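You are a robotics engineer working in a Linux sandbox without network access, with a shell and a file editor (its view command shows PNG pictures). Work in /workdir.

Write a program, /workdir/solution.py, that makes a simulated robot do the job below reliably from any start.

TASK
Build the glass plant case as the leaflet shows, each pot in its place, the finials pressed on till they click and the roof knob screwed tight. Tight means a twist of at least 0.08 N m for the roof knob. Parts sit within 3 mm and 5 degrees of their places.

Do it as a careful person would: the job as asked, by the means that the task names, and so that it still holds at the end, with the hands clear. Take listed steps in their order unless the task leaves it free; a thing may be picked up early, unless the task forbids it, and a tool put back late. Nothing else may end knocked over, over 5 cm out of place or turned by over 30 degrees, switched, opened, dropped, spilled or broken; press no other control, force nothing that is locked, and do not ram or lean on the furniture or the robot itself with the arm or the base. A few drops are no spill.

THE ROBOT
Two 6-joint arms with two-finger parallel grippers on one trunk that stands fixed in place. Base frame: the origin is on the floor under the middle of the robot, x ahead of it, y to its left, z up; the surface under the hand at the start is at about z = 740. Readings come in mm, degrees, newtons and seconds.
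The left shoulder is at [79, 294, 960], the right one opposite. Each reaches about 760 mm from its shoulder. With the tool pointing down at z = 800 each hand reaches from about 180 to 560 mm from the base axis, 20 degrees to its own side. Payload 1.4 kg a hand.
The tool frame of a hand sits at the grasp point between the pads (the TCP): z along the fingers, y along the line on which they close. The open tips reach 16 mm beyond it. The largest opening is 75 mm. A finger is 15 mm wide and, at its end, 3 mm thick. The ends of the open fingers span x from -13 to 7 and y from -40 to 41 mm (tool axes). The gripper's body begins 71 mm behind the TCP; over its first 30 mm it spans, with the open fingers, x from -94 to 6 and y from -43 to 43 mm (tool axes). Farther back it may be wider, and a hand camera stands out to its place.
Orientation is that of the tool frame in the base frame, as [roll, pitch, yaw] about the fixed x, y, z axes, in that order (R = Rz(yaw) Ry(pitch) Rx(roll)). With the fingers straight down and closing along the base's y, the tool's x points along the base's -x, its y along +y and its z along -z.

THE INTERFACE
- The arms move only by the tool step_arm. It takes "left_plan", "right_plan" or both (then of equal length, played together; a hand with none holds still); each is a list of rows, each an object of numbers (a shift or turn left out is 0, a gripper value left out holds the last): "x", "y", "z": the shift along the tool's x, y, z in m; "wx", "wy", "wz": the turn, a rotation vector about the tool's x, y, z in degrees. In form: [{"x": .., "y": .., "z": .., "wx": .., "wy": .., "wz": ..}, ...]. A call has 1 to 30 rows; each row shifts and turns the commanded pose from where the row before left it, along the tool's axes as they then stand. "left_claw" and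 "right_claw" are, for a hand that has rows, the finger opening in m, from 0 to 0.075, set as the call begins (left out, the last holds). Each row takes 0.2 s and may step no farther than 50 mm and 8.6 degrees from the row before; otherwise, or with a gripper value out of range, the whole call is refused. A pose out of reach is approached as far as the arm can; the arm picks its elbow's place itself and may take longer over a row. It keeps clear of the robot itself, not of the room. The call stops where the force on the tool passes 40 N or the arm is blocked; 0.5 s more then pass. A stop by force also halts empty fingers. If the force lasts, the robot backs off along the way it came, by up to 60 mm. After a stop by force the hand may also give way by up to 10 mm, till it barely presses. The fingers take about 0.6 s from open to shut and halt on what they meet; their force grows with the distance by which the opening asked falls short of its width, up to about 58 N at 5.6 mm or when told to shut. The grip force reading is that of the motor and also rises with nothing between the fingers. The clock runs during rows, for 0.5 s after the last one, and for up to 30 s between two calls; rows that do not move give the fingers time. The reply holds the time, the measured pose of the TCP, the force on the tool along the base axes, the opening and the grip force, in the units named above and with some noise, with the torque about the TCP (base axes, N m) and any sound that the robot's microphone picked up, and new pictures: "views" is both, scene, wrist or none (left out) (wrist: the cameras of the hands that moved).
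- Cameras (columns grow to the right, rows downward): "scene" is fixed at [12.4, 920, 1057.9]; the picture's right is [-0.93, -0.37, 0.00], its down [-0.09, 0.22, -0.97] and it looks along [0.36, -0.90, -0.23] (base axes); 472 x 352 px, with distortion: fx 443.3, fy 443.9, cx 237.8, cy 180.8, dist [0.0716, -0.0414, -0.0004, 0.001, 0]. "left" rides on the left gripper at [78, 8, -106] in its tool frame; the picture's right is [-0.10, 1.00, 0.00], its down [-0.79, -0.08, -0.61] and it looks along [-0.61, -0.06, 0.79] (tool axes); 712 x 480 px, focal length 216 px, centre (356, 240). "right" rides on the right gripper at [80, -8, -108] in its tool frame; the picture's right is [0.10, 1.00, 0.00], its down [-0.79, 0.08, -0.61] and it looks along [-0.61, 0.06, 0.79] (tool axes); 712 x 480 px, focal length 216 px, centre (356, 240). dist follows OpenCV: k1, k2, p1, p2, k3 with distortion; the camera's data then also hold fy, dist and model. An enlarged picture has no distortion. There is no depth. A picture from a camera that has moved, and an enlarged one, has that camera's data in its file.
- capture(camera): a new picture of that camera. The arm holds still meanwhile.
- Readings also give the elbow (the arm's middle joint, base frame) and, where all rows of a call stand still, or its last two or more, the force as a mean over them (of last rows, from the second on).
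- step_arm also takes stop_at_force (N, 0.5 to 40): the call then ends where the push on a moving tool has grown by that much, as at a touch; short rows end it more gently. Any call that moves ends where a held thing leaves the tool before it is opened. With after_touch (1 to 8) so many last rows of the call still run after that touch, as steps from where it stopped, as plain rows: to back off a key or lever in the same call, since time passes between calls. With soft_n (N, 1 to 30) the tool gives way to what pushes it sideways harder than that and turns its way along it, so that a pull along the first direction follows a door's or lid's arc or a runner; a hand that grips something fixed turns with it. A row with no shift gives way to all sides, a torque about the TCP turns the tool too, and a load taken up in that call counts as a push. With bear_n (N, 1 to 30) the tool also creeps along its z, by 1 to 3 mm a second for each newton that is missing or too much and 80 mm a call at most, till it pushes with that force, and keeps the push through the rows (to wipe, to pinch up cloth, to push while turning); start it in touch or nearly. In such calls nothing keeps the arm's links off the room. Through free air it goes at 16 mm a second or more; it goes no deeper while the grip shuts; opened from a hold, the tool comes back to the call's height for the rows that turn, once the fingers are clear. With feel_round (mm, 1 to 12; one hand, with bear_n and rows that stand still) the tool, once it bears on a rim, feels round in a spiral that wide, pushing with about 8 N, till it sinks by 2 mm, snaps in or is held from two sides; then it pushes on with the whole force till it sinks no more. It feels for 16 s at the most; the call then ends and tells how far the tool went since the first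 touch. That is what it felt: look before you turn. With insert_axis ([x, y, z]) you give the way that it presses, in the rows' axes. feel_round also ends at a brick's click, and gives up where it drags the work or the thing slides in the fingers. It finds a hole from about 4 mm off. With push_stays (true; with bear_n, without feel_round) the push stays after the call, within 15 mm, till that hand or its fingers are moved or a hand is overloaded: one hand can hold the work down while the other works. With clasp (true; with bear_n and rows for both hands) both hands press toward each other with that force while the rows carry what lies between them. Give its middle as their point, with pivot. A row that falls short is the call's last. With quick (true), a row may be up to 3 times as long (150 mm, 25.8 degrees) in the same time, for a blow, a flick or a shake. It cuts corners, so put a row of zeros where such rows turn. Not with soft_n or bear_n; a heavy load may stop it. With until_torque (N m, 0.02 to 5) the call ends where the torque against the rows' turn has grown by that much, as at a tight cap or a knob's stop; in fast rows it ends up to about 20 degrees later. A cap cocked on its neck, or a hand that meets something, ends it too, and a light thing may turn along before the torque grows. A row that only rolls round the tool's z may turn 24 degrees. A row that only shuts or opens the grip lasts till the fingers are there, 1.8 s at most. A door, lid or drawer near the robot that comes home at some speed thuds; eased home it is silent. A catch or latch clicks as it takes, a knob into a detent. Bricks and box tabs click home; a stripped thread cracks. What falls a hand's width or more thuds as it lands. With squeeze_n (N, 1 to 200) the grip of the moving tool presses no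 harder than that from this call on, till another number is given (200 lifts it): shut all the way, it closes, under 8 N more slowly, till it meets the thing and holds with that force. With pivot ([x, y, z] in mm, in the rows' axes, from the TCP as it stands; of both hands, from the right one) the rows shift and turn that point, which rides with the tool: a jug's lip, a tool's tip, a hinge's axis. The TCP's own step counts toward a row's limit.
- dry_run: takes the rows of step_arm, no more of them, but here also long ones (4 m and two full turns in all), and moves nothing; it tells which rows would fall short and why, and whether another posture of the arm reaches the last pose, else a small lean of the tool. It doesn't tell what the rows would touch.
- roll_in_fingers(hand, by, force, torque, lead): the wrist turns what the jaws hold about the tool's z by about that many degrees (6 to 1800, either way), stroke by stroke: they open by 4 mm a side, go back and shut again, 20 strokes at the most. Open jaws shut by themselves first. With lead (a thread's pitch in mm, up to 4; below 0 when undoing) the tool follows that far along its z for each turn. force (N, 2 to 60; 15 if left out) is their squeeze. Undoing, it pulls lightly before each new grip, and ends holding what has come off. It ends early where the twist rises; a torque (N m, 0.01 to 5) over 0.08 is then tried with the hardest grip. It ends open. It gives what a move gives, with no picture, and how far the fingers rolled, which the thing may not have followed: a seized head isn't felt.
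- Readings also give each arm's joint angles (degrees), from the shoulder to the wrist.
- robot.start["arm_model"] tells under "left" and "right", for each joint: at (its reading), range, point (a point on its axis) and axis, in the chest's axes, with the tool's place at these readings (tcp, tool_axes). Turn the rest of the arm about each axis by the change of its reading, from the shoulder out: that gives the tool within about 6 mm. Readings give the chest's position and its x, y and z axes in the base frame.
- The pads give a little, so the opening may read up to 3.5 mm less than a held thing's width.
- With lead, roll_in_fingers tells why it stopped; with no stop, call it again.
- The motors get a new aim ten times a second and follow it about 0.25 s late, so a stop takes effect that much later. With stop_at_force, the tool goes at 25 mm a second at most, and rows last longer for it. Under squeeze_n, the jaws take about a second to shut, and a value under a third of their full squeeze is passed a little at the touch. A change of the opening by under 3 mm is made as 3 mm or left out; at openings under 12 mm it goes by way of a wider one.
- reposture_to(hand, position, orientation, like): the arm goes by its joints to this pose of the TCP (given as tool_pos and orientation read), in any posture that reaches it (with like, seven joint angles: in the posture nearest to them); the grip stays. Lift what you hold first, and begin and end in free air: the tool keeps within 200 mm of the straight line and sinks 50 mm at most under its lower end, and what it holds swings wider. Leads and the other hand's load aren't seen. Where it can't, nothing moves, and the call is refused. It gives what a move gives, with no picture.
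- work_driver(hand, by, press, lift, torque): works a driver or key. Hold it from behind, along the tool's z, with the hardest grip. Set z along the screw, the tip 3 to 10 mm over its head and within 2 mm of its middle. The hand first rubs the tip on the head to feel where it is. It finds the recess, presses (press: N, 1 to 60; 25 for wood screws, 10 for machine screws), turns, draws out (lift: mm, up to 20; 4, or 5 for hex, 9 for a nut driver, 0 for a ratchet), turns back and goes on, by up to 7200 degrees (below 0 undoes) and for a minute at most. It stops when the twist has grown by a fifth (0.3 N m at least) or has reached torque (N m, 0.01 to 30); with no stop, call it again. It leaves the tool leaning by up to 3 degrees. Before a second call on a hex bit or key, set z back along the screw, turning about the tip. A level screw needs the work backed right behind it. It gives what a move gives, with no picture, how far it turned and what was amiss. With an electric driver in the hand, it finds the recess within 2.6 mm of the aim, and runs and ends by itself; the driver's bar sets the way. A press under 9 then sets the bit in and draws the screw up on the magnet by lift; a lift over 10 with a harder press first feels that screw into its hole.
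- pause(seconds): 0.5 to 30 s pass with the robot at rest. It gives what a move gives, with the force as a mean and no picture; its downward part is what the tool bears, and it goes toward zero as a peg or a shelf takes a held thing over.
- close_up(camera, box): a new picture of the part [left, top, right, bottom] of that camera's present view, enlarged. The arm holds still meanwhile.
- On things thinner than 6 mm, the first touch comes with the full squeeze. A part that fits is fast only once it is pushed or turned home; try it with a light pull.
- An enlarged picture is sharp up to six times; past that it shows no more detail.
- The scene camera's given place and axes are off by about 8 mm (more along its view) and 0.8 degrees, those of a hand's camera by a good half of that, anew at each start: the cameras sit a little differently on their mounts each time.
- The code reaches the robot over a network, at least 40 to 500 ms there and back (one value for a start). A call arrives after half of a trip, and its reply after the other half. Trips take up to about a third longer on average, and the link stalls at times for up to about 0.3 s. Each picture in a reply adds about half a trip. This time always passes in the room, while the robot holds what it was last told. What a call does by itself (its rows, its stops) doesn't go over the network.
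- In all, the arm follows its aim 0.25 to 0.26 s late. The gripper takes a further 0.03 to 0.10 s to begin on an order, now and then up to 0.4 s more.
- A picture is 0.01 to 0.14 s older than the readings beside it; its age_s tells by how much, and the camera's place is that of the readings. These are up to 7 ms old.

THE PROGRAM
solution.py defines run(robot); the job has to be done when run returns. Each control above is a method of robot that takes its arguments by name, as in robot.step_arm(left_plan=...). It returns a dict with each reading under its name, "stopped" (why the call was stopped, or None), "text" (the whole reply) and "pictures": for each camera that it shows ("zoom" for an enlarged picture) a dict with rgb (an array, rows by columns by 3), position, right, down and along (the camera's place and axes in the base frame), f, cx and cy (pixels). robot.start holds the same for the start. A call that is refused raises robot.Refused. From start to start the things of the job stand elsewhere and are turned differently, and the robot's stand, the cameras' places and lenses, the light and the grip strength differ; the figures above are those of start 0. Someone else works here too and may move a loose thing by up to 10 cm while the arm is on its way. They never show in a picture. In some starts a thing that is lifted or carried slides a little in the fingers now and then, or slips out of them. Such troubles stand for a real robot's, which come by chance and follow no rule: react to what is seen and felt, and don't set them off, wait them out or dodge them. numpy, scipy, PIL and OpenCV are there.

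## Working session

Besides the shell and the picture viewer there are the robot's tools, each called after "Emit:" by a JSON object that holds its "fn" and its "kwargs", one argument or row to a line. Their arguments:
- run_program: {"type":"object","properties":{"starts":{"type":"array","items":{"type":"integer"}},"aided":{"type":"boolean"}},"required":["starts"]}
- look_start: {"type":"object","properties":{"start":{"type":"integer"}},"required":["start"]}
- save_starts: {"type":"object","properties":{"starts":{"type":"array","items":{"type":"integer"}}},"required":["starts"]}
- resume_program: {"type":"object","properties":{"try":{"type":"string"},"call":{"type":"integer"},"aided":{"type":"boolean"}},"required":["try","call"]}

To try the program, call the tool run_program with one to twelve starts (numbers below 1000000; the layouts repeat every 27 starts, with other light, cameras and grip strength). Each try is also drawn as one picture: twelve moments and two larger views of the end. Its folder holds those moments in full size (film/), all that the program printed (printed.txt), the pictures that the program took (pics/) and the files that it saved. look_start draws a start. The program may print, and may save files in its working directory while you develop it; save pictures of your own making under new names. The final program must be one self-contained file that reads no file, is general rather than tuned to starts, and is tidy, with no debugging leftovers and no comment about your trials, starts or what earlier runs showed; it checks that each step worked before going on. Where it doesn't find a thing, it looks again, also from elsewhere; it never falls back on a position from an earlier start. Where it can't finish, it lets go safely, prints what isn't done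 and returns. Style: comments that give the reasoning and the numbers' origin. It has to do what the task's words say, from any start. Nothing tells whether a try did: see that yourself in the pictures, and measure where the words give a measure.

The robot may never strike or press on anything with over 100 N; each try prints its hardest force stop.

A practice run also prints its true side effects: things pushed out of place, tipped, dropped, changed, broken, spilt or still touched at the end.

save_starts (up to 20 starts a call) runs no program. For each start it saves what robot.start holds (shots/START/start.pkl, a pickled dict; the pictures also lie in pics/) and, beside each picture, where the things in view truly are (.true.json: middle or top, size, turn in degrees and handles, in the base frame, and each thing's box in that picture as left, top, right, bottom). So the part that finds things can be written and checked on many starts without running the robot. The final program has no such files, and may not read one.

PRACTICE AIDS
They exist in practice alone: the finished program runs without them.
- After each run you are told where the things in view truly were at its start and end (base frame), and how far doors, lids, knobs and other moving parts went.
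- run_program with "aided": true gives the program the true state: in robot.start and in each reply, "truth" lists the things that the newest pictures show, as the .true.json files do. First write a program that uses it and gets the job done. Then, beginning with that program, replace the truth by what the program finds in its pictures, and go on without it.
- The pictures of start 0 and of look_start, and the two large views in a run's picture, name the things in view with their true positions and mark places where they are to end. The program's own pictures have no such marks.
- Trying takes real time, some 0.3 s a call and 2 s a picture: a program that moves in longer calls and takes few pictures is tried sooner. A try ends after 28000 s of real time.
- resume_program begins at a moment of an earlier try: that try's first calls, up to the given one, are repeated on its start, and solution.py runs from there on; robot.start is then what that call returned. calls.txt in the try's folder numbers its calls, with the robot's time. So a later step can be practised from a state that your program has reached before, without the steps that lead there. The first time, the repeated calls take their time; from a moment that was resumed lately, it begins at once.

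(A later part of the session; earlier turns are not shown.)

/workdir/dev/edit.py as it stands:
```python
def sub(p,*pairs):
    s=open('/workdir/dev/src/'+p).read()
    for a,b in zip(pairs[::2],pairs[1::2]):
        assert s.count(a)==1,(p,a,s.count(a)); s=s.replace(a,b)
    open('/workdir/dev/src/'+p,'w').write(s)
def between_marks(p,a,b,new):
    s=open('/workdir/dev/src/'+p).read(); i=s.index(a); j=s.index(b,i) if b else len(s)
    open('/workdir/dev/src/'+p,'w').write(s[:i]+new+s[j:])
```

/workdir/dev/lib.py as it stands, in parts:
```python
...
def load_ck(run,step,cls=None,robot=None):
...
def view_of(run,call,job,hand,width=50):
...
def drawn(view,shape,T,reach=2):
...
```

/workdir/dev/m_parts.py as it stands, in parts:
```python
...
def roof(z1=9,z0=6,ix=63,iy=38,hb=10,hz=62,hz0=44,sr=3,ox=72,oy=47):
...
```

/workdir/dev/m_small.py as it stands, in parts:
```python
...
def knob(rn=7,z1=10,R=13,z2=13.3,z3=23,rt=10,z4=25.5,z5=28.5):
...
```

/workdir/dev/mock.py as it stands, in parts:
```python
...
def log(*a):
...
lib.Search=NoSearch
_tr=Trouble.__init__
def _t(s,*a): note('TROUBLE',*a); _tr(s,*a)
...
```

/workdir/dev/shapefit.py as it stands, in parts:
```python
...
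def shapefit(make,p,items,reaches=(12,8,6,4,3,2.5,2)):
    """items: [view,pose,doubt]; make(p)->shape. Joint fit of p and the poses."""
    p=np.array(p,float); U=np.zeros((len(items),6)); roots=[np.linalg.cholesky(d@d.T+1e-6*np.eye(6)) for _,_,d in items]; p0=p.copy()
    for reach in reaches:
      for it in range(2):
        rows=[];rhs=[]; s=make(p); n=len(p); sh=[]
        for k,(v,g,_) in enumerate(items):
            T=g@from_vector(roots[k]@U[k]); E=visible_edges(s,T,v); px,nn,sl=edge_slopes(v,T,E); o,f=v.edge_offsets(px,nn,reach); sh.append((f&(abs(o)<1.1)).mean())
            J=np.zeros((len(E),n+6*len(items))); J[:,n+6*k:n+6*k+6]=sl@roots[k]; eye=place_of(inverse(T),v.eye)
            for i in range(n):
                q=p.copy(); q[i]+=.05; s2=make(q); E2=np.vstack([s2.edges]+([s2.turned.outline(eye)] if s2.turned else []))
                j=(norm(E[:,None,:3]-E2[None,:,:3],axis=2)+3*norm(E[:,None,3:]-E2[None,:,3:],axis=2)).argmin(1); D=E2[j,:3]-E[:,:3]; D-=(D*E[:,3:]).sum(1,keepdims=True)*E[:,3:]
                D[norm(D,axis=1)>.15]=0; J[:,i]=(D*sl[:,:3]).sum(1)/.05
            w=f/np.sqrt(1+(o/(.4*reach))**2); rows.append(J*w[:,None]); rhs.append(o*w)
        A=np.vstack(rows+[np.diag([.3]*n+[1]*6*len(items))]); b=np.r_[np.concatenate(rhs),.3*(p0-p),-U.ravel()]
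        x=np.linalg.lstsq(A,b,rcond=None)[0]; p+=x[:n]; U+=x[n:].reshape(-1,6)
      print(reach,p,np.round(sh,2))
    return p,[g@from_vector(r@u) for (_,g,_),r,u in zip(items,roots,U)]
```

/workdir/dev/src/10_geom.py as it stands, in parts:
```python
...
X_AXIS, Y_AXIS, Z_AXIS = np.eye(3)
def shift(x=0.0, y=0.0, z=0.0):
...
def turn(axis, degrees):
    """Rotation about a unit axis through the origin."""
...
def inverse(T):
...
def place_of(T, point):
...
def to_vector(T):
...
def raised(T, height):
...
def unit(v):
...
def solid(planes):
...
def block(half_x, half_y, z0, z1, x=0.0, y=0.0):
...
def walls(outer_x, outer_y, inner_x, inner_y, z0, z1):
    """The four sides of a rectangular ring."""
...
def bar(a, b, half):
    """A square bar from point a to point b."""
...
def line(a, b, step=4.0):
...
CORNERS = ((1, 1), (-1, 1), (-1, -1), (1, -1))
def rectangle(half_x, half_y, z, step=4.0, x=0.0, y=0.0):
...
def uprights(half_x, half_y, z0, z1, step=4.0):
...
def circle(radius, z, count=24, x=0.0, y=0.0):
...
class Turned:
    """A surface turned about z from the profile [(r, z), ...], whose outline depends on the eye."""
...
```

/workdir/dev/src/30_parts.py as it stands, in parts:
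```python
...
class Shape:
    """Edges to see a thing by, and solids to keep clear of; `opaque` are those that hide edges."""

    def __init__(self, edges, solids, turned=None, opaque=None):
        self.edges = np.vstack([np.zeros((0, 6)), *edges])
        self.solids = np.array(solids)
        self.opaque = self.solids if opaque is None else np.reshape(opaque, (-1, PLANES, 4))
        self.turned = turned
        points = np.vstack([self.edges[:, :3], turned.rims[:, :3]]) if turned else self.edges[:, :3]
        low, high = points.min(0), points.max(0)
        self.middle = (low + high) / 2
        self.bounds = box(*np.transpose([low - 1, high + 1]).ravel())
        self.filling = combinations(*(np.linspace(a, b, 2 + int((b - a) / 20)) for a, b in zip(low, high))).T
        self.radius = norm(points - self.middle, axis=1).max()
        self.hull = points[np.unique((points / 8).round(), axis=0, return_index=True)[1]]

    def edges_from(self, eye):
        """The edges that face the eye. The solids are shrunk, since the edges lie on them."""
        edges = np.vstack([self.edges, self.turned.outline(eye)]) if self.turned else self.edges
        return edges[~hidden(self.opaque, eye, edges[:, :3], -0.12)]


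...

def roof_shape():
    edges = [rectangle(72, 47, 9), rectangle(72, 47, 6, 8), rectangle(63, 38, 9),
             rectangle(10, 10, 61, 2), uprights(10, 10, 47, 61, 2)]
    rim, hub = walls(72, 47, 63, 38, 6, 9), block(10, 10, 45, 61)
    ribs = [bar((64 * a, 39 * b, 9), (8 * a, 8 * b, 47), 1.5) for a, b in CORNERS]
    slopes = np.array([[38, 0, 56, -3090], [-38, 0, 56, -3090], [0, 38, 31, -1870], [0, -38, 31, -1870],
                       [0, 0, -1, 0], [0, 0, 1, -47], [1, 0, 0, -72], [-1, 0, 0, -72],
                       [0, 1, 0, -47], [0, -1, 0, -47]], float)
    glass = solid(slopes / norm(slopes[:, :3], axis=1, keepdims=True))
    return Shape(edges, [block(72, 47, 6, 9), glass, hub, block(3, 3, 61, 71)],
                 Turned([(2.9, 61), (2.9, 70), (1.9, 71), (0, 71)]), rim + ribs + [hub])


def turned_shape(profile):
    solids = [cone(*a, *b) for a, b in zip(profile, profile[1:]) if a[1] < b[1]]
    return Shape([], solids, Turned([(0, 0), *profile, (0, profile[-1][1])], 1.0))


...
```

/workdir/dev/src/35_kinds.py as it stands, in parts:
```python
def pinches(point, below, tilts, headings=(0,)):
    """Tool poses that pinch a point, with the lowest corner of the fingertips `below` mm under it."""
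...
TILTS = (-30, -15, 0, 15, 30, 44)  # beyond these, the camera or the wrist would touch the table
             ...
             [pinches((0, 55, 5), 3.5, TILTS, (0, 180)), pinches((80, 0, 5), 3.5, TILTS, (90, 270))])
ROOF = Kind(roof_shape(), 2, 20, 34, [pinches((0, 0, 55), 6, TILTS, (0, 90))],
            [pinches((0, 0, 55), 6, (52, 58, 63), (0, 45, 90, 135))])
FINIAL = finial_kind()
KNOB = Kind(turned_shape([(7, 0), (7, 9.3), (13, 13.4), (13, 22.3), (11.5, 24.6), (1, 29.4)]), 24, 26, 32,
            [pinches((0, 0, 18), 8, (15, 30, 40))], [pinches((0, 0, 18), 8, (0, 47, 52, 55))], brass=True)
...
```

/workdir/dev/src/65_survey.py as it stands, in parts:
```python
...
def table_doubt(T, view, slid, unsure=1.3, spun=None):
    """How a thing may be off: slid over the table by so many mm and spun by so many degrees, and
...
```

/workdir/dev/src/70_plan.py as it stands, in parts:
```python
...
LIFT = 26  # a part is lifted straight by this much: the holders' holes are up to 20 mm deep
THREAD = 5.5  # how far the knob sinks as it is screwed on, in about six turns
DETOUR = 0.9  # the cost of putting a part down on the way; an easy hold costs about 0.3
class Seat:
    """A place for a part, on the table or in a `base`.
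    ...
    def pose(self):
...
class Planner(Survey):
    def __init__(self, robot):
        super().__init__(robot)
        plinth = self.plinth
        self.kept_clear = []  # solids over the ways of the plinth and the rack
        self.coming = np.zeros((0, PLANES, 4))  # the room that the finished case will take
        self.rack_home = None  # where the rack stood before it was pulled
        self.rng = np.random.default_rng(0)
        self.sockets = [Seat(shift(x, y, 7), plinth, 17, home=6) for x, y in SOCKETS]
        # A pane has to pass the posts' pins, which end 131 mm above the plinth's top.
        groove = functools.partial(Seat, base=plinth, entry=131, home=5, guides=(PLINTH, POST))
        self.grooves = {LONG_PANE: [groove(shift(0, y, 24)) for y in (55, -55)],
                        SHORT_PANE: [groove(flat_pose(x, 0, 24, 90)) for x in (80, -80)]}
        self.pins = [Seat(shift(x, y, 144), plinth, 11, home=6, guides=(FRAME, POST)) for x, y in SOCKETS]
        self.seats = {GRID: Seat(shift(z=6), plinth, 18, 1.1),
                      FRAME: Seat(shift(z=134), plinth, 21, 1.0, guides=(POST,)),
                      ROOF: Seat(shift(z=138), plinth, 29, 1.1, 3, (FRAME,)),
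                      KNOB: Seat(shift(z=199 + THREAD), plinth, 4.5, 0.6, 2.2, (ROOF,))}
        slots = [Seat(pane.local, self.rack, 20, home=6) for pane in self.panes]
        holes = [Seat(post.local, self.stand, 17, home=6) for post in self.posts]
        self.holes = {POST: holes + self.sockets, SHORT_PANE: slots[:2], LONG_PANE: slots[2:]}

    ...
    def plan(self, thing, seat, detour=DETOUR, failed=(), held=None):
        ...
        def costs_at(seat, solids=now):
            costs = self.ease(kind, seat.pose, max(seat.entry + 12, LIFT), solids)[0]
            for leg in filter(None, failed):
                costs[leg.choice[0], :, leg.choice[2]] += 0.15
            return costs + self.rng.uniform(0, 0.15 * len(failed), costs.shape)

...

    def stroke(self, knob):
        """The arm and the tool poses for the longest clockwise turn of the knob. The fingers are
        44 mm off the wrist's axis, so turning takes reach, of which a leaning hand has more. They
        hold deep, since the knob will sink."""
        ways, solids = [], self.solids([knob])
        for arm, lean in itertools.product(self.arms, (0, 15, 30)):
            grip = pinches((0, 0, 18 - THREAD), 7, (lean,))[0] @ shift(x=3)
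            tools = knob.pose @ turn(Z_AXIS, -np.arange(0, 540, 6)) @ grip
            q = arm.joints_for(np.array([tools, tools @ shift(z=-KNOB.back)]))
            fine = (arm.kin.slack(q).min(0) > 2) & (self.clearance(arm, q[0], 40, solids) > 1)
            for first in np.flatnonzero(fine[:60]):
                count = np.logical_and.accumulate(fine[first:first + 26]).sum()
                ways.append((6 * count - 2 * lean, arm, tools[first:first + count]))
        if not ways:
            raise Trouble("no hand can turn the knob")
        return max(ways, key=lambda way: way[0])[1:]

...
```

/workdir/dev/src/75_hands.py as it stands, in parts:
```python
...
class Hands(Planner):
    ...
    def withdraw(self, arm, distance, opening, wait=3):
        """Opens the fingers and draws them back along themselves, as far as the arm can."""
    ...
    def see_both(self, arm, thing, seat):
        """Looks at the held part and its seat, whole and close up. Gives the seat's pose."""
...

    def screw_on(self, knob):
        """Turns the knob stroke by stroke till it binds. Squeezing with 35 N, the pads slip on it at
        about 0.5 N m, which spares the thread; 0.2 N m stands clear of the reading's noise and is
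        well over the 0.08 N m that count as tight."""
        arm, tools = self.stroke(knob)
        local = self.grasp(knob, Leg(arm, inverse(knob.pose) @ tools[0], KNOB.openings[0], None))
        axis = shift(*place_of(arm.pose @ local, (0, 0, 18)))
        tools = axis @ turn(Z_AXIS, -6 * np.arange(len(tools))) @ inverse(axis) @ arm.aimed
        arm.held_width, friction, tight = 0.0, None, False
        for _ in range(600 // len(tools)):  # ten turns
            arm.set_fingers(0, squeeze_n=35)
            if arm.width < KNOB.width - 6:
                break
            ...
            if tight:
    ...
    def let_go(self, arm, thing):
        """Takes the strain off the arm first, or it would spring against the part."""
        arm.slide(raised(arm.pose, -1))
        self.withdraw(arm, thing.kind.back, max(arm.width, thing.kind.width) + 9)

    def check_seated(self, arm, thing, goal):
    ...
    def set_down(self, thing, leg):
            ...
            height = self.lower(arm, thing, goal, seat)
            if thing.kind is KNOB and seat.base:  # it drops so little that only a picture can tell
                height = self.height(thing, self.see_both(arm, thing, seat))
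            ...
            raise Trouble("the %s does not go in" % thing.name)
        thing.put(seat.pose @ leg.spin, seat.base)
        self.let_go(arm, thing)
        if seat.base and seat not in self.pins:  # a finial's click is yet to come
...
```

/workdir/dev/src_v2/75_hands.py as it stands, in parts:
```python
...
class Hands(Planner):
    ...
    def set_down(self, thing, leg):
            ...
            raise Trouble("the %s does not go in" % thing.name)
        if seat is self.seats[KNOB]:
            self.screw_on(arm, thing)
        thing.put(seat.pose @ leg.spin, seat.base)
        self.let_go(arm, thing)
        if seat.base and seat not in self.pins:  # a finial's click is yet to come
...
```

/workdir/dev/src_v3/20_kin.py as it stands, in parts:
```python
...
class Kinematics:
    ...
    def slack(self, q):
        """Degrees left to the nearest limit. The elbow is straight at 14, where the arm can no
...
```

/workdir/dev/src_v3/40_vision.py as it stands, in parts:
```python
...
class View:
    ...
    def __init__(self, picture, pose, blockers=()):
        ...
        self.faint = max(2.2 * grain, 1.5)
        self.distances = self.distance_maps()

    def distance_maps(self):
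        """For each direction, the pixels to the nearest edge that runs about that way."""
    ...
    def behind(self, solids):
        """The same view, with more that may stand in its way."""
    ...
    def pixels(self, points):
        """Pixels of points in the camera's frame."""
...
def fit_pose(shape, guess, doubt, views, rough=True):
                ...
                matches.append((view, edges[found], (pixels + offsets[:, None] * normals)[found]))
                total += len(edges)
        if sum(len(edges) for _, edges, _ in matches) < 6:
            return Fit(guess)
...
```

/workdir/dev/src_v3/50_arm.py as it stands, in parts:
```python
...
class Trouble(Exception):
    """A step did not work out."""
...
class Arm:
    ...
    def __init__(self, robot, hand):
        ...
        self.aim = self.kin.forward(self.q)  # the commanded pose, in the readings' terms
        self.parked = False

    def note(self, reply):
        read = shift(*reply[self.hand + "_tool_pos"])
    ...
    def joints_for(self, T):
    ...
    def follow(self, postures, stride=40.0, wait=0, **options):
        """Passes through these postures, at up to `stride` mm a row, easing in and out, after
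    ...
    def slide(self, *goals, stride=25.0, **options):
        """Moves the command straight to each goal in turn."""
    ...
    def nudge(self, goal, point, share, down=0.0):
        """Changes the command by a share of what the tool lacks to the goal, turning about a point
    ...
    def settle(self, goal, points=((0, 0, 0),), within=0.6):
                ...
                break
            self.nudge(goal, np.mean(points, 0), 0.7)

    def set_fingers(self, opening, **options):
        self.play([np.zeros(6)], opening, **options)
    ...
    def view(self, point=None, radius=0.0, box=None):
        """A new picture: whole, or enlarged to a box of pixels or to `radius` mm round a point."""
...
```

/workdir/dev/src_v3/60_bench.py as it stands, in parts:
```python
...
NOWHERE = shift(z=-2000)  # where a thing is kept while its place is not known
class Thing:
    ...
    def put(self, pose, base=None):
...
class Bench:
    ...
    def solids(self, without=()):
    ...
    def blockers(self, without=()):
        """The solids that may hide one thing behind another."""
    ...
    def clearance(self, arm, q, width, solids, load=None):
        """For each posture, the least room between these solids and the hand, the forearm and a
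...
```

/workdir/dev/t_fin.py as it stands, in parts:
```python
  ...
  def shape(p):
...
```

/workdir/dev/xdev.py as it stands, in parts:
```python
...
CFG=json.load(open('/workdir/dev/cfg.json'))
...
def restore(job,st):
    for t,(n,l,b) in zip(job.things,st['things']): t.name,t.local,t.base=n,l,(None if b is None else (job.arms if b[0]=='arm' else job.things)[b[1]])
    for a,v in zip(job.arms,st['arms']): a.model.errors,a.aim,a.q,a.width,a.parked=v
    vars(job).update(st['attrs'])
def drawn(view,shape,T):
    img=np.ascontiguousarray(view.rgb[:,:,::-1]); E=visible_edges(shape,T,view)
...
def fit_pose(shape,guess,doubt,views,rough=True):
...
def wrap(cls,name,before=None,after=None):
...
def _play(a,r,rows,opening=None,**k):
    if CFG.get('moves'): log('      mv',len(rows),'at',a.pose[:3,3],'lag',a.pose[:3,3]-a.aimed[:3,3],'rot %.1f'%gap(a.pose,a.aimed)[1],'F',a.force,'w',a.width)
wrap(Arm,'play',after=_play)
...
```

View /tmp/m.png

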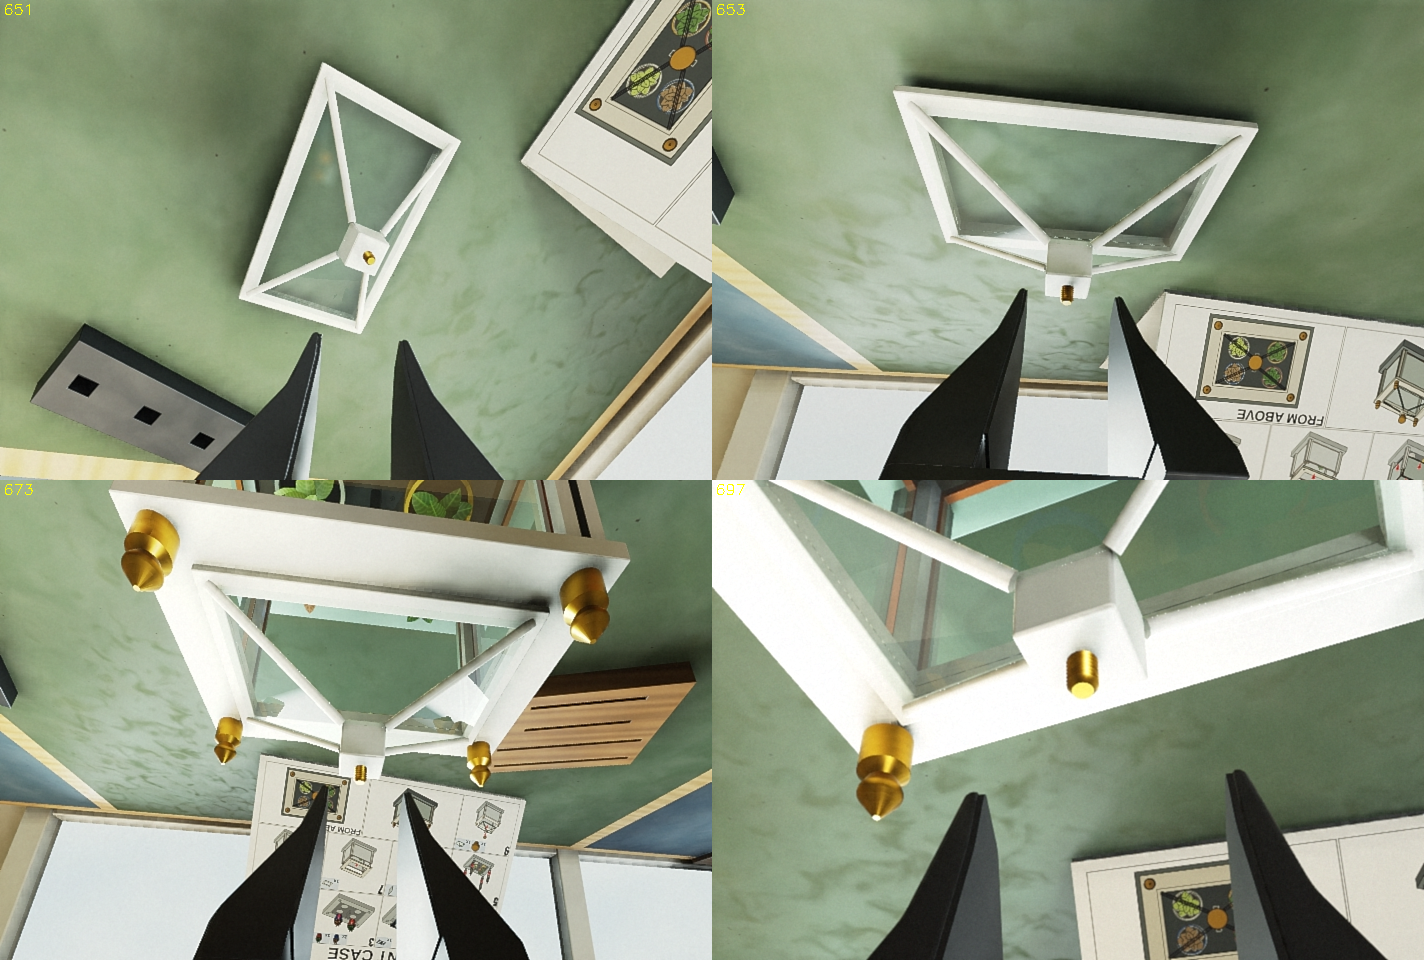

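```bash
cd /workdir/dev; cat > /tmp/e.py <<'EOF'
from edit import *
sub('30_parts.py','''    """Edges to see a thing by, and solids to keep clear of; `opaque` are those that hide edges."""

    def __init__(self, edges, solids, turned=None, opaque=None):
''','''    """Edges to see a thing by, and solids to keep clear of; `opaque` are those that hide edges.
    `turned` and `rods` are rounded pieces, whose outline depends on the eye."""

    def __init__(self, edges, solids, turned=None, opaque=None, rods=None):
''','''        self.turned = turned
''','''        self.turned, self.rods = turned, rods
''','''        edges = np.vstack([self.edges, self.turned.outline(eye)]) if self.turned else self.edges
''','''        edges = np.vstack([self.edges] + [piece.outline(eye) for piece in (self.turned, self.rods) if piece])
''')
s=open('src/10_geom.py').read()
s+='''

class Rods:
    """Round bars along some lines."""

    def __init__(self, lines, radius):
        self.axes, self.radius = np.vstack(lines), radius

    def outline(self, eye):
        aside = self.radius * unit(np.cross(self.axes[:, 3:], self.axes[:, :3] - eye))
        return np.vstack([self.axes + np.c_[side * aside, 0 * aside] for side in (1, -1)])
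'''
open('src/10_geom.py','w').write(s)
s=open('shapefit.py').read().replace("E2=np.vstack([s2.edges]+([s2.turned.outline(eye)] if s2.turned else []))","E2=np.vstack([s2.edges]+[x.outline(eye) for x in (s2.turned,s2.rods) if x])"); open('shapefit.py','w').write(s)
EOF
./py /tmp/e.py; cat > /tmp/a.py <<'EOF'
from shapefit import *
def make(p):
    x0,y0,x1,y1,r,h,zt,ix,iy,sr=p
    edges=[rectangle(72,47,9,7),rectangle(72,47,6,12),rectangle(ix,iy,9),rectangle(h,h,zt,2),uprights(h-.3,h-.3,49,zt,2)]
    ribs=[((x0*a,y0*b,14),(x1*a,y1*b,44)) for a,b in CORNERS]
    return Shape(edges,ROOF.shape.solids,Turned([(sr,61),(sr,70),(1.9,71),(0,71)]),walls(72,47,ix,iy,6,9)+[bar(*q,1.2) for q in ribs]+[block(h-.3,h-.3,45,zt)],Rods([line(*q) for q in ribs],r))
items=[]
for c,ck,hand,w in((651,22,'right',40),(653,22,'right',34),(673,23,'right',29),(684,697,'left',26),(685,697,'left',26),(693,697,'left',26),(697,697,'left',35)):
    job=load_ck('034',ck); v=view_of('034',c,job,hand,w); roof=job.roof
    if c in(684,685,693): job.knob.put(job.arms[0].pose@inverse(KNOB.grips[0]))
    else: job.knob.put(NOWHERE)
    v=v.behind(job.blockers([roof])); g=roof.pose
    if c>680: g=shift(3.8,2.4,0)@g
    f=fit_pose(ROOF.shape,g,table_doubt(g,v,2,2),[v]); print(c,round(f.share,2),f.count,(f.pose-roof.pose)[:3,3]); items.append([v,f.pose,table_doubt(g,v,1,1)])
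p,poses=shapefit(make,[59,36.5,13.5,11,1.9,10,61,63,38,2.9],items)
S=make(p)
for (v,g,d),T in zip(items,poses): f=fit_pose(S,g,d,[v]); print(round(f.share,2),f.count,(f.pose-g)[:3,3])
I=[drawn(v,S,T) for (v,_,_),T in zip(items,poses)]
cv2.imwrite('/tmp/m.png',np.vstack([np.hstack([I[1],I[2]]),np.hstack([I[3],I[6]])]))
EOF
./py /tmp/a.py
```

```text
651 0.95 306 [1.44 1.23 3.23]
653 0.89 261 [-0.52  2.19  2.72]
673 0.71 192 [3.46 3.7  0.65]
684 0.53 125 [4.71 3.01 0.87]
685 0.57 70 [4.97 3.   1.24]
693 0.58 132 [ 3.69  2.35 -0.81]
697 0.5 75 [ 4.61  0.58 -0.6 ]
12 [59.76 36.79 13.26 11.37  1.71 10.13 61.92 63.24 38.17  2.73] [0.77 0.76 0.62 0.42 0.45 0.45 0.4 ]
8 [59.84 36.91 13.15 11.16  1.72 10.11 61.88 63.17 38.07  2.73] [0.79 0.8  0.61 0.42 0.56 0.58 0.44]
6 [59.82 37.   12.97 11.    1.78 10.08 61.84 63.04 37.96  2.73] [0.8  0.83 0.64 0.46 0.59 0.61 0.48]
4 [59.71 37.03 13.   11.02  1.83 10.06 61.8  62.97 37.9   2.74] [0.8  0.84 0.65 0.5  0.55 0.64 0.51]
3 [59.67 37.12 13.11 11.18  1.89 10.06 61.79 63.01 37.88  2.75] [0.82 0.84 0.67 0.54 0.53 0.63 0.54]
2.5 [59.68 37.29 13.18 11.28  1.93 10.06 61.78 63.   37.87  2.75] [0.86 0.83 0.67 0.56 0.52 0.62 0.55]
2 [59.79 37.53 13.13 11.27  1.98 10.05 61.72 62.98 37.84  2.75] [0.91 0.83 0.67 0.57 0.53 0.62 0.53]
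0.94 353 [ 0.07  0.01 -0.1 ]
0.82 299 [ 0.05 -0.01  0.  ]
0.67 234 [ 0.07 -0.01 -0.1 ]
0.56 181 [-0.01  0.02 -0.11]
0.6 124 [-0.55  0.07  0.08]
0.61 189 [ 0.06  0.01 -0.39]
0.51 116 [-0.55 -0.29 -0.64]
```

View /tmp/m.png

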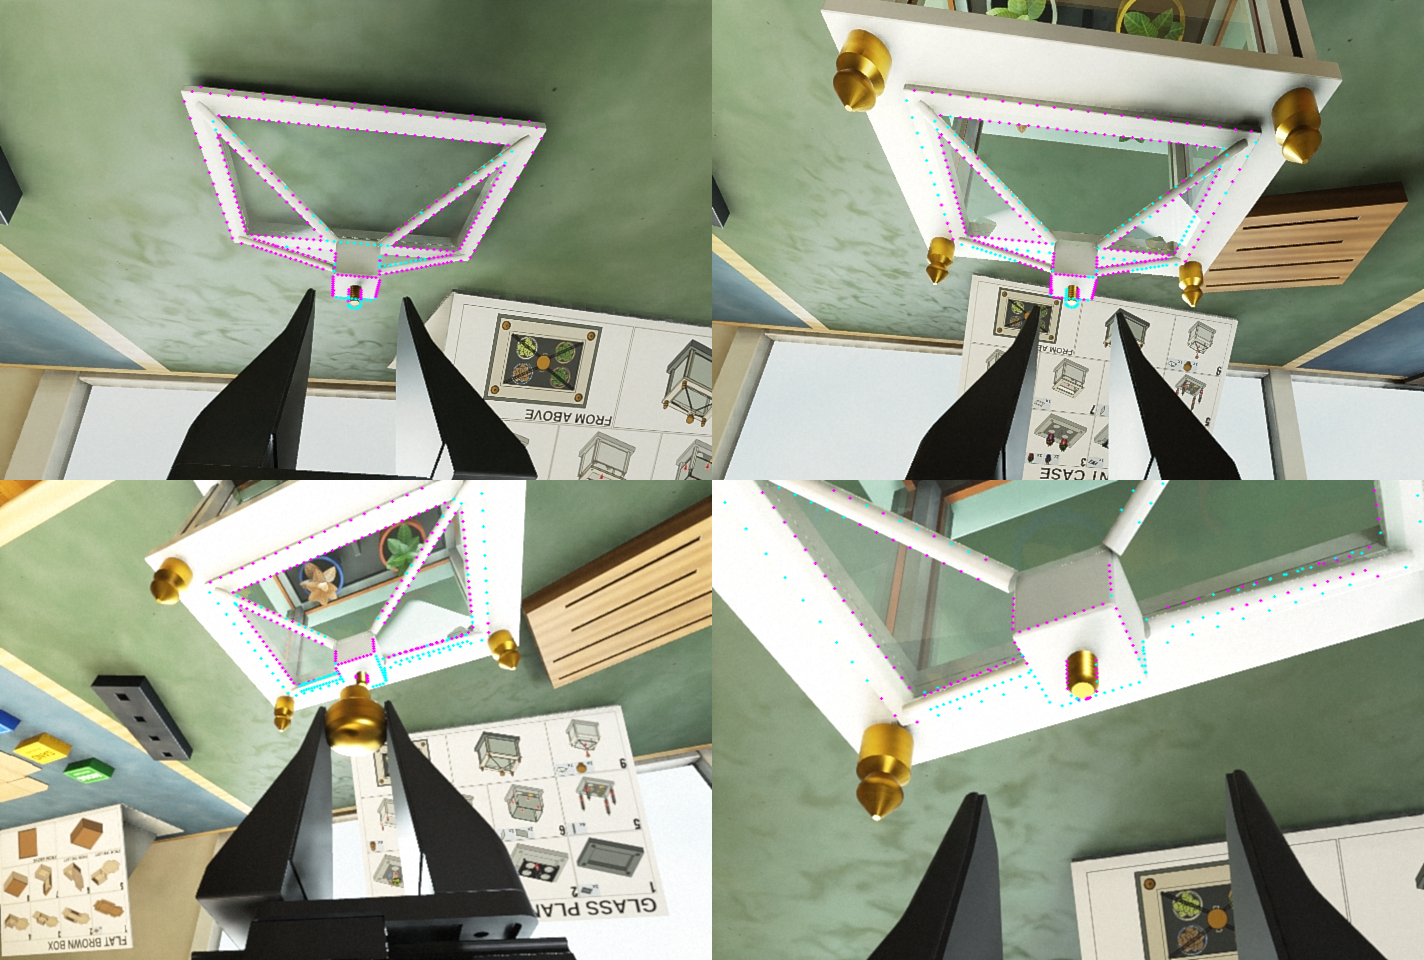

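```bash
cd /workdir/dev; cat > /tmp/a.py <<'EOF'
from shapefit import *
def make(p):
    x0,y0,x1,y1,r,h,zt,sr,s1,s2,tr,zf=p
    edges=[rectangle(72,47,zf,7),rectangle(72,47,6,12),rectangle(63,38,zf),rectangle(h,h,zt,2),uprights(h-.3,h-.3,49,zt,2),circle(tr,s2,16)]
    ribs=[((x0*a,y0*b,14),(x1*a,y1*b,44)) for a,b in CORNERS]
    return Shape(edges,ROOF.shape.solids,Turned([(sr,zt),(sr,s1),(tr,s2),(0,s2)]),walls(72,47,63,38,6,zf)+[bar(*q,1.2) for q in ribs]+[block(h-.3,h-.3,45,zt)],Rods([line(*q) for q in ribs],r))
items=[]
for c,ck,hand,w in((651,22,'right',40),(653,22,'right',34),(673,23,'right',29),(684,697,'left',26),(685,697,'left',26),(697,697,'left',35)):
    job=load_ck('034',ck); v=view_of('034',c,job,hand,w); roof=job.roof
    if c in(684,685,693): job.knob.put(job.arms[0].pose@inverse(KNOB.grips[0]))
    else: job.knob.put(NOWHERE)
    v=v.behind(job.blockers([roof])); g=roof.pose
    if c>680: g=shift(3.8,2.4,0)@g
    f=fit_pose(ROOF.shape,g,table_doubt(g,v,2,2),[v]); items.append([v,f.pose,table_doubt(g,v,1,1)])
p,poses=shapefit(make,[59.8,37.5,13.1,11.3,2,10,62,2.8,68,69,2,9],items,(6,4,3,2.5,2,2,2))
S=make(p)
for (v,g,d),T in zip(items,poses): f=fit_pose(S,g,d,[v]); print(round(f.share,2),f.count,(f.pose-g)[:3,3])
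I=[]
for (v,_,_),T in zip(items,poses):
    c=v.pixels(place_of(inverse(v.pose)@T,(0,0,60))); im=drawn(v,S,T); k=v.f/norm(v.eye-T[:3,3]-(0,0,60))*22
    I.append(cv2.warpAffine(im,np.float32([[200/k,0,200-200/k*c[0]],[0,200/k,200-200/k*c[1]]]),(400,400),flags=cv2.INTER_CUBIC))
cv2.imwrite('/tmp/m.png',np.vstack([np.hstack(I[:3]),np.hstack(I[3:])]))
EOF
./py /tmp/a.py
```

```text
6 [60.22 37.67 13.34 11.61  1.9  10.08 61.9   2.78 68.71 69.76  2.08  9.46] [0.94 0.84 0.69 0.5  0.56 0.49]
4 [60.4  37.91 13.38 11.7   1.98 10.11 61.92  2.8  68.5  69.71  2.05  9.45] [0.94 0.86 0.7  0.53 0.57 0.51]
3 [60.56 38.14 13.34 11.71  2.01 10.12 61.96  2.8  68.44 69.69  2.05  9.45] [0.95 0.84 0.71 0.56 0.58 0.51]
2.5 [60.52 38.21 13.26 11.72  2.05 10.11 61.97  2.8  68.39 69.67  2.05  9.43] [0.94 0.83 0.72 0.58 0.58 0.51]
2 [60.44 38.25 13.16 11.73  2.1  10.09 61.97  2.8  68.4  69.67  2.05  9.42] [0.94 0.83 0.74 0.59 0.58 0.52]
2 [60.37 38.25 13.07 11.79  2.16 10.07 61.96  2.79 68.42 69.68  2.05  9.41] [0.93 0.87 0.77 0.58 0.58 0.53]
2 [60.36 38.24 13.   11.83  2.2  10.05 61.94  2.78 68.43 69.69  2.04  9.41] [0.94 0.87 0.77 0.58 0.58 0.56]
0.93 362 [ 0.14 -0.05 -0.67]
0.86 328 [ 0.14 -0.02 -0.52]
0.76 276 [-0.1  -0.01 -0.3 ]
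0.54 177 [-0.09  0.11  0.28]
0.56 114 [-0.6   0.02 -0.44]
0.56 138 [ 0.01  0.16 -0.05]
```

View /tmp/m.png

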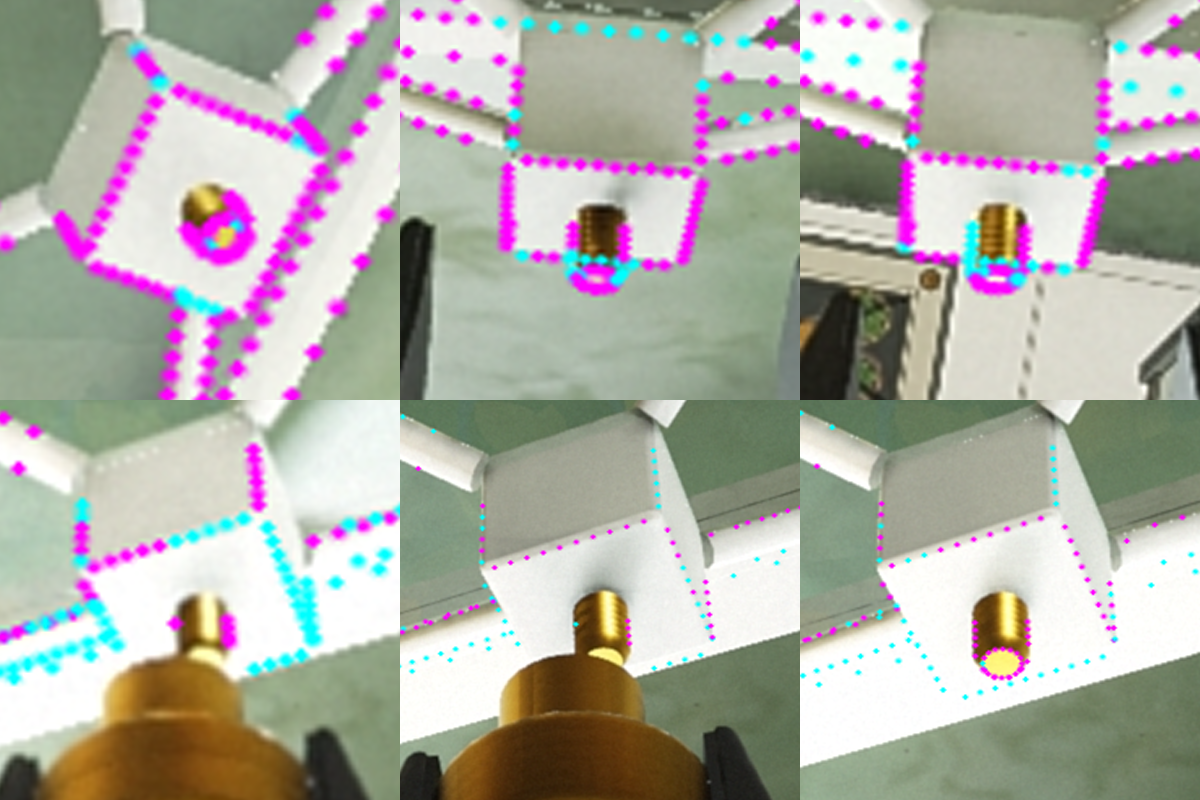

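```bash
cd /workdir/dev; cat > /tmp/e.py <<'EOF'
from edit import *
between_marks('30_parts.py','def roof_shape','def turned_shape','''def roof_shape():
    edges = [rectangle(72, 47, 10, 7), rectangle(72, 47, 7, 12), rectangle(63, 38, 10),
             rectangle(10, 10, 62.5, 2), uprights(9.8, 9.8, 49, 62.5, 2), circle(2.05, 70.2, 16)]
    rim, hub = walls(72, 47, 63, 38, 7, 10), block(9.8, 9.8, 45, 62.5)
    ribs = [((60.4 * a, 38.2 * b, 14.5), (13 * a, 11.8 * b, 44.5)) for a, b in CORNERS]
    slopes = np.array([[38, 0, 56, -3120], [-38, 0, 56, -3120], [0, 38, 31, -1890], [0, -38, 31, -1890],
                       [0, 0, -1, 0], [0, 0, 1, -47], [1, 0, 0, -72], [-1, 0, 0, -72],
                       [0, 1, 0, -47], [0, -1, 0, -47]], float)
    glass = solid(slopes / norm(slopes[:, :3], axis=1, keepdims=True))
    return Shape(edges, [block(72, 47, 7, 10), glass, hub, block(3, 3, 62, 70)],
                 Turned([(2.8, 62.5), (2.8, 68.9), (2.05, 70.2), (0, 70.2)]),
                 rim + [bar(*rib, 1.4) for rib in ribs] + [hub], Rods([line(*rib) for rib in ribs], 2.25))


''')
sub('40_vision.py','''        self.distances = self.distance_maps()
''','''        self.distances = self.distance_maps()
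        self.glare = cv2.erode(self.rgb.min(2), np.ones((7, 7))) > 225  # white on white shows no edge
''','''                total += len(edges)
''','''                total += (found | ~view.glare[tuple(pixels.round().astype(int).T[::-1])]).sum()
''')
sub('35_kinds.py','pinches((0, 0, 55), 6, TILTS','pinches((0, 0, 56), 6, TILTS','pinches((0, 0, 55), 6, (52','pinches((0, 0, 56), 6, (52')
sub('70_plan.py','ROOF: Seat(shift(z=138)','ROOF: Seat(shift(z=137)','Seat(shift(z=199 + THREAD), plinth, 4.5, 0.6, 2.2, (ROOF,))','Seat(shift(z=199.5 + THREAD), plinth, 3, 0.6, 1.3, (ROOF,))','THREAD = 5.5','THREAD = 5.2')
EOF
./py /tmp/e.py; cat > /tmp/a.py <<'EOF'
from shapefit import *
for c,ck,hand,w in((651,22,'right',40),(653,22,'right',34),(673,23,'right',29),(684,697,'left',26),(685,697,'left',26),(693,697,'left',26),(694,697,'left',26),(697,697,'left',35)):
    job=load_ck('034',ck); v=view_of('034',c,job,hand,w); roof=job.roof
    if 680<c<695: job.knob.put(job.arms[0].pose@inverse(KNOB.grips[0]))
    else: job.knob.put(NOWHERE)
    v=v.behind(job.blockers([roof])); g=roof.pose
    f=fit_pose(ROOF.shape,g,table_doubt(g,v,2,2),[v]); print(c,round(f.share,2),f.count,(f.pose-g)[:3,3],'glare %.2f'%v.glare.mean(),np.percentile(v.rgb.min(2),[90,97,99.5]))
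    if c==694: k=fit_pose(KNOB.shape,job.knob.pose,np.diag([1.2,1.2,1.2,1,1,0]),[view_of('034',c,job,hand,w)]); print(k.share,to_vector(inverse(f.pose)@k.pose))
EOF
./py /tmp/a.py
```

```text
651 0.93 358 [1.61 1.16 1.92] glare 0.00 [210. 224. 234.]
653 0.88 329 [-0.42  2.16  1.63] glare 0.01 [213. 222. 235.]
673 0.8 276 [ 3.28  3.71 -0.11] glare 0.05 [224. 238. 249.]
684 0.79 192 [4.7  3.12 0.96] glare 0.15 [250. 255. 255.]
685 0.75 125 [4.56 3.02 0.22] glare 0.13 [243. 249. 254.]
693 0.62 192 [ 3.55  2.35 -1.76] glare 0.01 [218. 226. 234.]
694 0.83 121 [ 3.4   2.48 -1.28] glare 0.12 [244. 252. 255.]
0.8125 [   0.92    0.95   68.93   -0.6    -0.81 -104.63]
697 0.79 138 [3.24 1.55 0.58] glare 0.15 [250. 254. 255.]
```

```bash
cd /workdir; grep -c ' mv ' runs/0*/trace.txt | grep -v ':0'; f=$(grep -c ' mv ' runs/0*/trace.txt | sort -t: -k2 -n | tail -1 | cut -d: -f1); grep -v 'fit#\|judge' $f | sed -n '60,115p' | cut -c1-140 | sed 's/  */ /g'
```

```text
runs/014_start0/trace.txt:106
runs/015_start0/trace.txt:2
runs/016_start0/trace.txt:149
runs/017_start0/trace.txt:35
runs/018_start15/trace.txt:37
runs/019_start0/trace.txt:36
runs/022_start0/trace.txt:106
runs/023_start0/trace.txt:237
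runs/024_start0/trace.txt:11
runs/025_start0/trace.txt:100
runs/026_start0/trace.txt:78
runs/027_start0/trace.txt:196
[407 154s] lowered h -1.1 lag 9.4 F [-1.7 2. 22.1]
[408 159s] mv 3 at [362.53 117.93 837.86] lag [-0.33 -0.61 2.65] rot 0.4 F [ 1.9 -1. 2.8] w 2.5
[409 162s] mv 9 at [349.03 118.62 899.05] lag [-0.74 0.58 0.53] rot 0.1 F [ 0.5 0.1 -0.6] w 13.7
[410 164s] STEP 13 the panes
[410 164s] leg pane left from [392. 346. 819.] lean 24 to [444. 63. 838.] lean 24 plinth
[411 169s] mv 14 at [395.92 305.03 941.3 ] lag [-1.63 -0.41 -0.58] rot 0.4 F [-0.8 -1. -1. ] w 13.7
[412 171s] look [445. 341. 751.]
[413 176s] mv 6 at [388.06 319.96 875.95] lag [-2.71 -2.5 0.33] rot 0.3 F [-2.3 0.8 -0.2] w 17.6
[415 180s] mv 6 at [387.72 344.29 820.23] lag [-1. -1.8 1.4] rot 0.1 F [ 0.3 -0.3 1.3] w 17.6
[416 181s] mv 2 at [388.11 346.73 818.61] lag [-1.32 -0.62 0.77] rot 0.3 F [-1.7 0.3 1.5] w 17.6
[417 183s] mv 1 at [388.39 347.07 818.72] lag [-1.04 -0.28 0.88] rot 0.2 F [ 1.5 -0.9 0.7] w 2.2
[418 187s] mv 5 at [387.92 346.82 846.55] lag [-1.55 -0.53 -0.29] rot 0.2 F [ 0. -0.4 -2.1] w 2.2
[420 197s] mv 32 at [439.86 63.08 981.83] lag [-3.92 1.01 1.07] rot 0.1 F [-1.2 -0.5 -0.5] w 2.2
[423 203s] mv 3 at [442.89 62.41 973.81] lag [-2.75 0.36 1.14] rot 0.4 F [-0.1 -0.7 0.5] w 2.2
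[424 204s] mv 2 at [445.59 61.7 972.65] lag [-1.98 -0.1 0.78] rot 0.3 F [-2.3 0.6 -2.1] w 2.2
[425 206s] mv 3 at [445.76 61.19 961.4 ] lag [-1.84 -0.74 -1.45] rot 0.4 F [ 4. -0.8 -0.2] w 2.2
[426 209s] mv 3 at [445.7 61.89 953.99] lag [-1.87 -0.38 0.15] rot 0.5 F [ 2.3 -0.8 -0.3] w 2.2
[427 212s] mv 3 at [444.78 61.35 946.31] lag [-2.78 -0.97 1.49] rot 0.3 F [ 1.8 -1.3 -0.3] w 2.2
[428 215s] mv 3 at [444.97 61.68 934.9 ] lag [-2.94 -0.92 -0.89] rot 0.2 F [ 2.4 -1.1 -0.1] w 2.2
[429 218s] mv 4 at [445.7 62.08 923.42] lag [-2.49 -0.65 0.65] rot 0.2 F [-3.8 1.6 -2.5] w 2.2
[430 222s] mv 4 at [446.73 63.3 911.62] lag [-1.45 0.58 1.86] rot 0.4 F [ 0.1 -0.9 0.3] w 2.2
[431 224s] mv 4 at [445.59 62.73 897.35] lag [-2.17 0.52 0.61] rot 0.3 F [ 3.3 -1.8 -0.3] w 2.2
[432 226s] mv 4 at [445.68 62.53 885.13] lag [-2.11 0.6 1.4 ] rot 0.2 F [-0.4 0. -0.6] w 2.2
[433 229s] mv 4 at [444.98 61.82 871.74] lag [-2.8 0.09 1.04] rot 0.2 F [0.1 0.7 0.7] w 2.2
[434 233s] mv 4 at [445.5 61.72 858.87] lag [-2.57 -0.1 1.18] rot 0.3 F [-0.8 0.1 0.6] w 2.2
[435 237s] mv 4 at [445.62 62.23 845.42] lag [-2.51 0.28 0.75] rot 0.3 F [-1.7 0.2 -0.2] w 2.2
[436 241s] mv 4 at [444.94 61.19 836.58] lag [-3.21 -0.68 4.93] rot 0.3 F [ 2.1 -1. 6.9] w 2.2
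[437 245s] mv 3 at [444.83 61.29 835.91] lag [-3.61 -0.92 8.28] rot 0.2 F [-0.6 -0.2 11.9] w 2.2
[437 245s] lowered h -1.8 lag 8.3 F [-0.6 -0.2 11.9]
[438 250s] mv 3 at [444.12 60.37 837.27] lag [-0.74 -0.92 2.39] rot 0.3 F [ 2.2 -0.3 2.1] w 2.2
[439 256s] mv 9 at [443.45 84.08 893.55] lag [-0.95 -1.99 -0.12] rot 0.4 F [ 3.7 -2.1 -0.3] w 13.3
[440 258s] STEP 14 the panes
[440 258s] leg pane left from [429. 344. 819.] lean 12 to [284. 65. 838.] lean 12 plinth
[441 265s] mv 26 at [449.13 310.03 948.05] lag [-1.2 -2.16 -0.54] rot 0.2 F [-0.2 -0.3 -0.8] w 13.3
[442 266s] look [447. 342. 751.]
[442 267s] leg pane left from [463. 340. 819.] lean 12 to [284. 65. 838.] lean 12 plinth
[443 269s] mv 5 at [460.91 326.61 879.88] lag [-0.93 -0.97 0.26] rot 0.3 F [-0.1 0.7 0.8] w 17.3
[444 271s] TROUBLE the pane has moved
[444 271s] leg pane left from [463. 340. 819.] lean 12 to [284. 65. 838.] lean 12 plinth
[445 276s] mv 23 at [440.86 371.22 949.54] lag [-1.09 -0.84 0.95] rot 0.2 F [-4.2 0.2 -2. ] w 17.3
[446 277s] look [445. 342. 751.]
[446 278s] leg pane left from [428. 341. 819.] lean 12 to [284. 65. 838.] lean 12 plinth
[447 284s] mv 23 at [425. 327.05 880.57] lag [-1.23 -1.16 0.93] rot 0.4 F [ 2.8 0. -0.1] w 17.3
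[449 287s] mv 6 at [421.58 340.98 821.63] lag [-3.42 -1.64 1.91] rot 0.2 F [0.1 0.1 0.5] w 17.3
[450 288s] mv 2 at [425.7 342.92 820.16] lag [-1.7 -0.86 1.78] rot 0.4 F [-2.1 -1. 0.6] w 17.3
[451 290s] mv 1 at [425.21 342.72 820.25] lag [-2.19 -1.06 1.88] rot 0.5 F [1.9 0.1 0.7] w 2.2
[452 292s] mv 5 at [425. 342.92 847.24] lag [-2.43 -0.87 -0.13] rot 0.4 F [-0.8 -0.1 -2. ] w 2.2
[454 302s] mv 32 at [281.03 63.92 982.34] lag [-2.77 -1.04 0.94] rot 0.2 F [-0.8 0.7 -0.4] w 2.2
[457 308s] mv 3 at [280.97 62.78 975.51] lag [-3.29 -0.77 2.04] rot 0.2 F [-0.7 1.8 -1.4] w 2.2
[458 310s] mv 2 at [282.78 63.02 973.14] lag [-3.79 -1.06 1.09] rot 0.4 F [-0.6 -0.1 0.1] w 2.2
[459 312s] mv 2 at [284.5 63.26 972.96] lag [-3.11 -1.19 0.68] rot 0.1 F [-0.3 -0.8 -0.7] w 2.2
[460 313s] mv 3 at [284.79 64.32 963.87] lag [-2.74 -0.23 0.6 ] rot 0.2 F [ 0.9 -1.9 -0.1] w 2.2
[461 315s] mv 3 at [284.55 64.31 956.15] lag [-2.78 0.1 1.87] rot 0.3 F [ 1. -0.9 -0.5] w 2.2
[462 316s] mv 3 at [284.68 63.2 947.78] lag [-2.55 -0.69 2.51] rot 0.4 F [-0.2 -0.3 0. ] w 2.2
[463 319s] mv 3 at [284.25 63.74 938.63] lag [-2.82 -0.27 2.37] rot 0.3 F [ 0.6 -0.2 -0.5] w 2.2
[464 322s] mv 3 at [285.02 63.76 930.45] lag [-2.06 -0.17 3.2 ] rot 0.4 F [-0.5 -0.1 0.5] w 2.2
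```

```bash
cd /workdir/dev; cat > /tmp/e.py <<'EOF'
from edit import *
sub('50_arm.py','''        self.parked = False

''','''        self.sag = np.zeros(3)  # how far off its command the tool last came to rest in free air
        self.parked = False

''','''            self.nudge(goal, np.mean(points, 0), 0.7)
''','''            self.nudge(goal, np.mean(points, 0), 0.7)
        self.sag = np.clip((self.pose - self.aimed)[:3, 3], -3, 3)
''')
sub('70_plan.py','''            for leg in filter(None, failed):
''','''            if seat is self.seats[KNOB]:  # the hand has to go on turning from there
                costs = costs + 0.15 * sum(np.isinf(np.roll(costs, spins, 1)) for spins in range(1, 11))
            for leg in filter(None, failed):
''','''            q = arm.joints_for(np.array([tools, tools @ shift(z=-KNOB.back)]))
            fine = (arm.kin.slack(q).min(0) > 2) & (self.clearance(arm, q[0], 40, solids) > 1)
''','''            fine = self.turnable(arm, tools, knob) & self.turnable(arm, tools @ shift(z=-KNOB.back), knob)
''','''        ways, solids = [], self.solids([knob])
''','''        ways = []
''','''    def stroke(self, knob):''','''    def turnable(self, arm, tools, knob):
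        q = arm.joints_for(tools)
        return (arm.kin.slack(q) > 2) & (self.clearance(arm, q, 40, self.solids([knob])) > 1)

    def stroke(self, knob):''')
sub('75_hands.py','''    def screw_on(self, knob):''','''    def start_thread(self, arm, knob):
        """The knob sits on just the tip of its stud, and would fall at a touch, till it is turned."""
        axis = shift(*knob.pose[:3, 3])
        tools = axis @ turn(Z_AXIS, -np.arange(0, 200, 6)) @ inverse(axis) @ shift(*arm.sag) @ arm.aimed
        fine = np.logical_and.accumulate(self.turnable(arm, tools, knob))
        arm.follow(arm.joints_for(shift(*-arm.sag) @ tools[:max(fine.sum(), 1)]), 30, until_torque=0.3)

    def screw_on(self, knob):''','''        arm.slide(raised(arm.pose, -1))
        self.withdraw(arm, thing.kind.back, max(arm.width, thing.kind.width) + 9)
''','''        arm.slide(raised(shift(*-0.7 * arm.sag) @ arm.pose, -1))
        self.withdraw(arm, thing.kind.back, max(arm.width, thing.kind.width) + (20 if thing.kind is KNOB else 9))
''','''        thing.put(seat.pose @ leg.spin, seat.base)
        self.let_go''','''        if seat is self.seats[KNOB]:
            self.start_thread(arm, thing)
        thing.put(seat.pose @ leg.spin, seat.base)
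        self.let_go''','''if thing.kind is KNOB and seat.base:''','''if seat is self.seats[KNOB]:''')
s=open('xdev.py').read()
s=s.replace("_tr=Trouble.__init__","""def _knob(s,r,arm,knob):
    log('  first turn done, joints',arm.q,'F',arm.force,'Tz',arm.twist)
    if CFG.get('moves'):
        try: g=s.see_both(arm,knob,s.seats[KNOB]); log('  knob rel seat',to_vector(inverse(g)@knob.pose))
        except Trouble: pass
wrap(Job,'start_thread',before=lambda s,arm,knob:log('  first turn from',arm.q),after=_knob)
wrap(Job,'see_both',after=lambda s,g,arm,t,seat:CFG.get('moves') and log('   rel seat',place_of(inverse(g)@t.pose,(0,0,0))))
_tr=Trouble.__init__""").replace("'w',a.width)","'w',a.width,'Tz',a.twist)")
s=s.replace("    for a,v in zip(job.arms,st['arms']): a.model.errors,a.aim,a.q,a.width,a.parked=v\n","    for a,v in zip(job.arms,st['arms']): a.model.errors,a.aim,a.q,a.width,a.parked=v\n    if job.roof.base: job.roof.local[2,3]=137\n")
open('xdev.py','w').write(s)
EOF
./py /tmp/e.py; ./py mock.py 1 | cut -c1-200; cd ..; python3 dev/cfg.py ck=034:23 moves=1 halt=2
```

```text
1 OK | sim 1116 pics 127 cpu 43 site [360.  84.] 95 rack 0 drags plin pane pane | kno2 pot5 fin5 gri1 pos4 pan4 fra1 roo1
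try 034_start28 call 673
```

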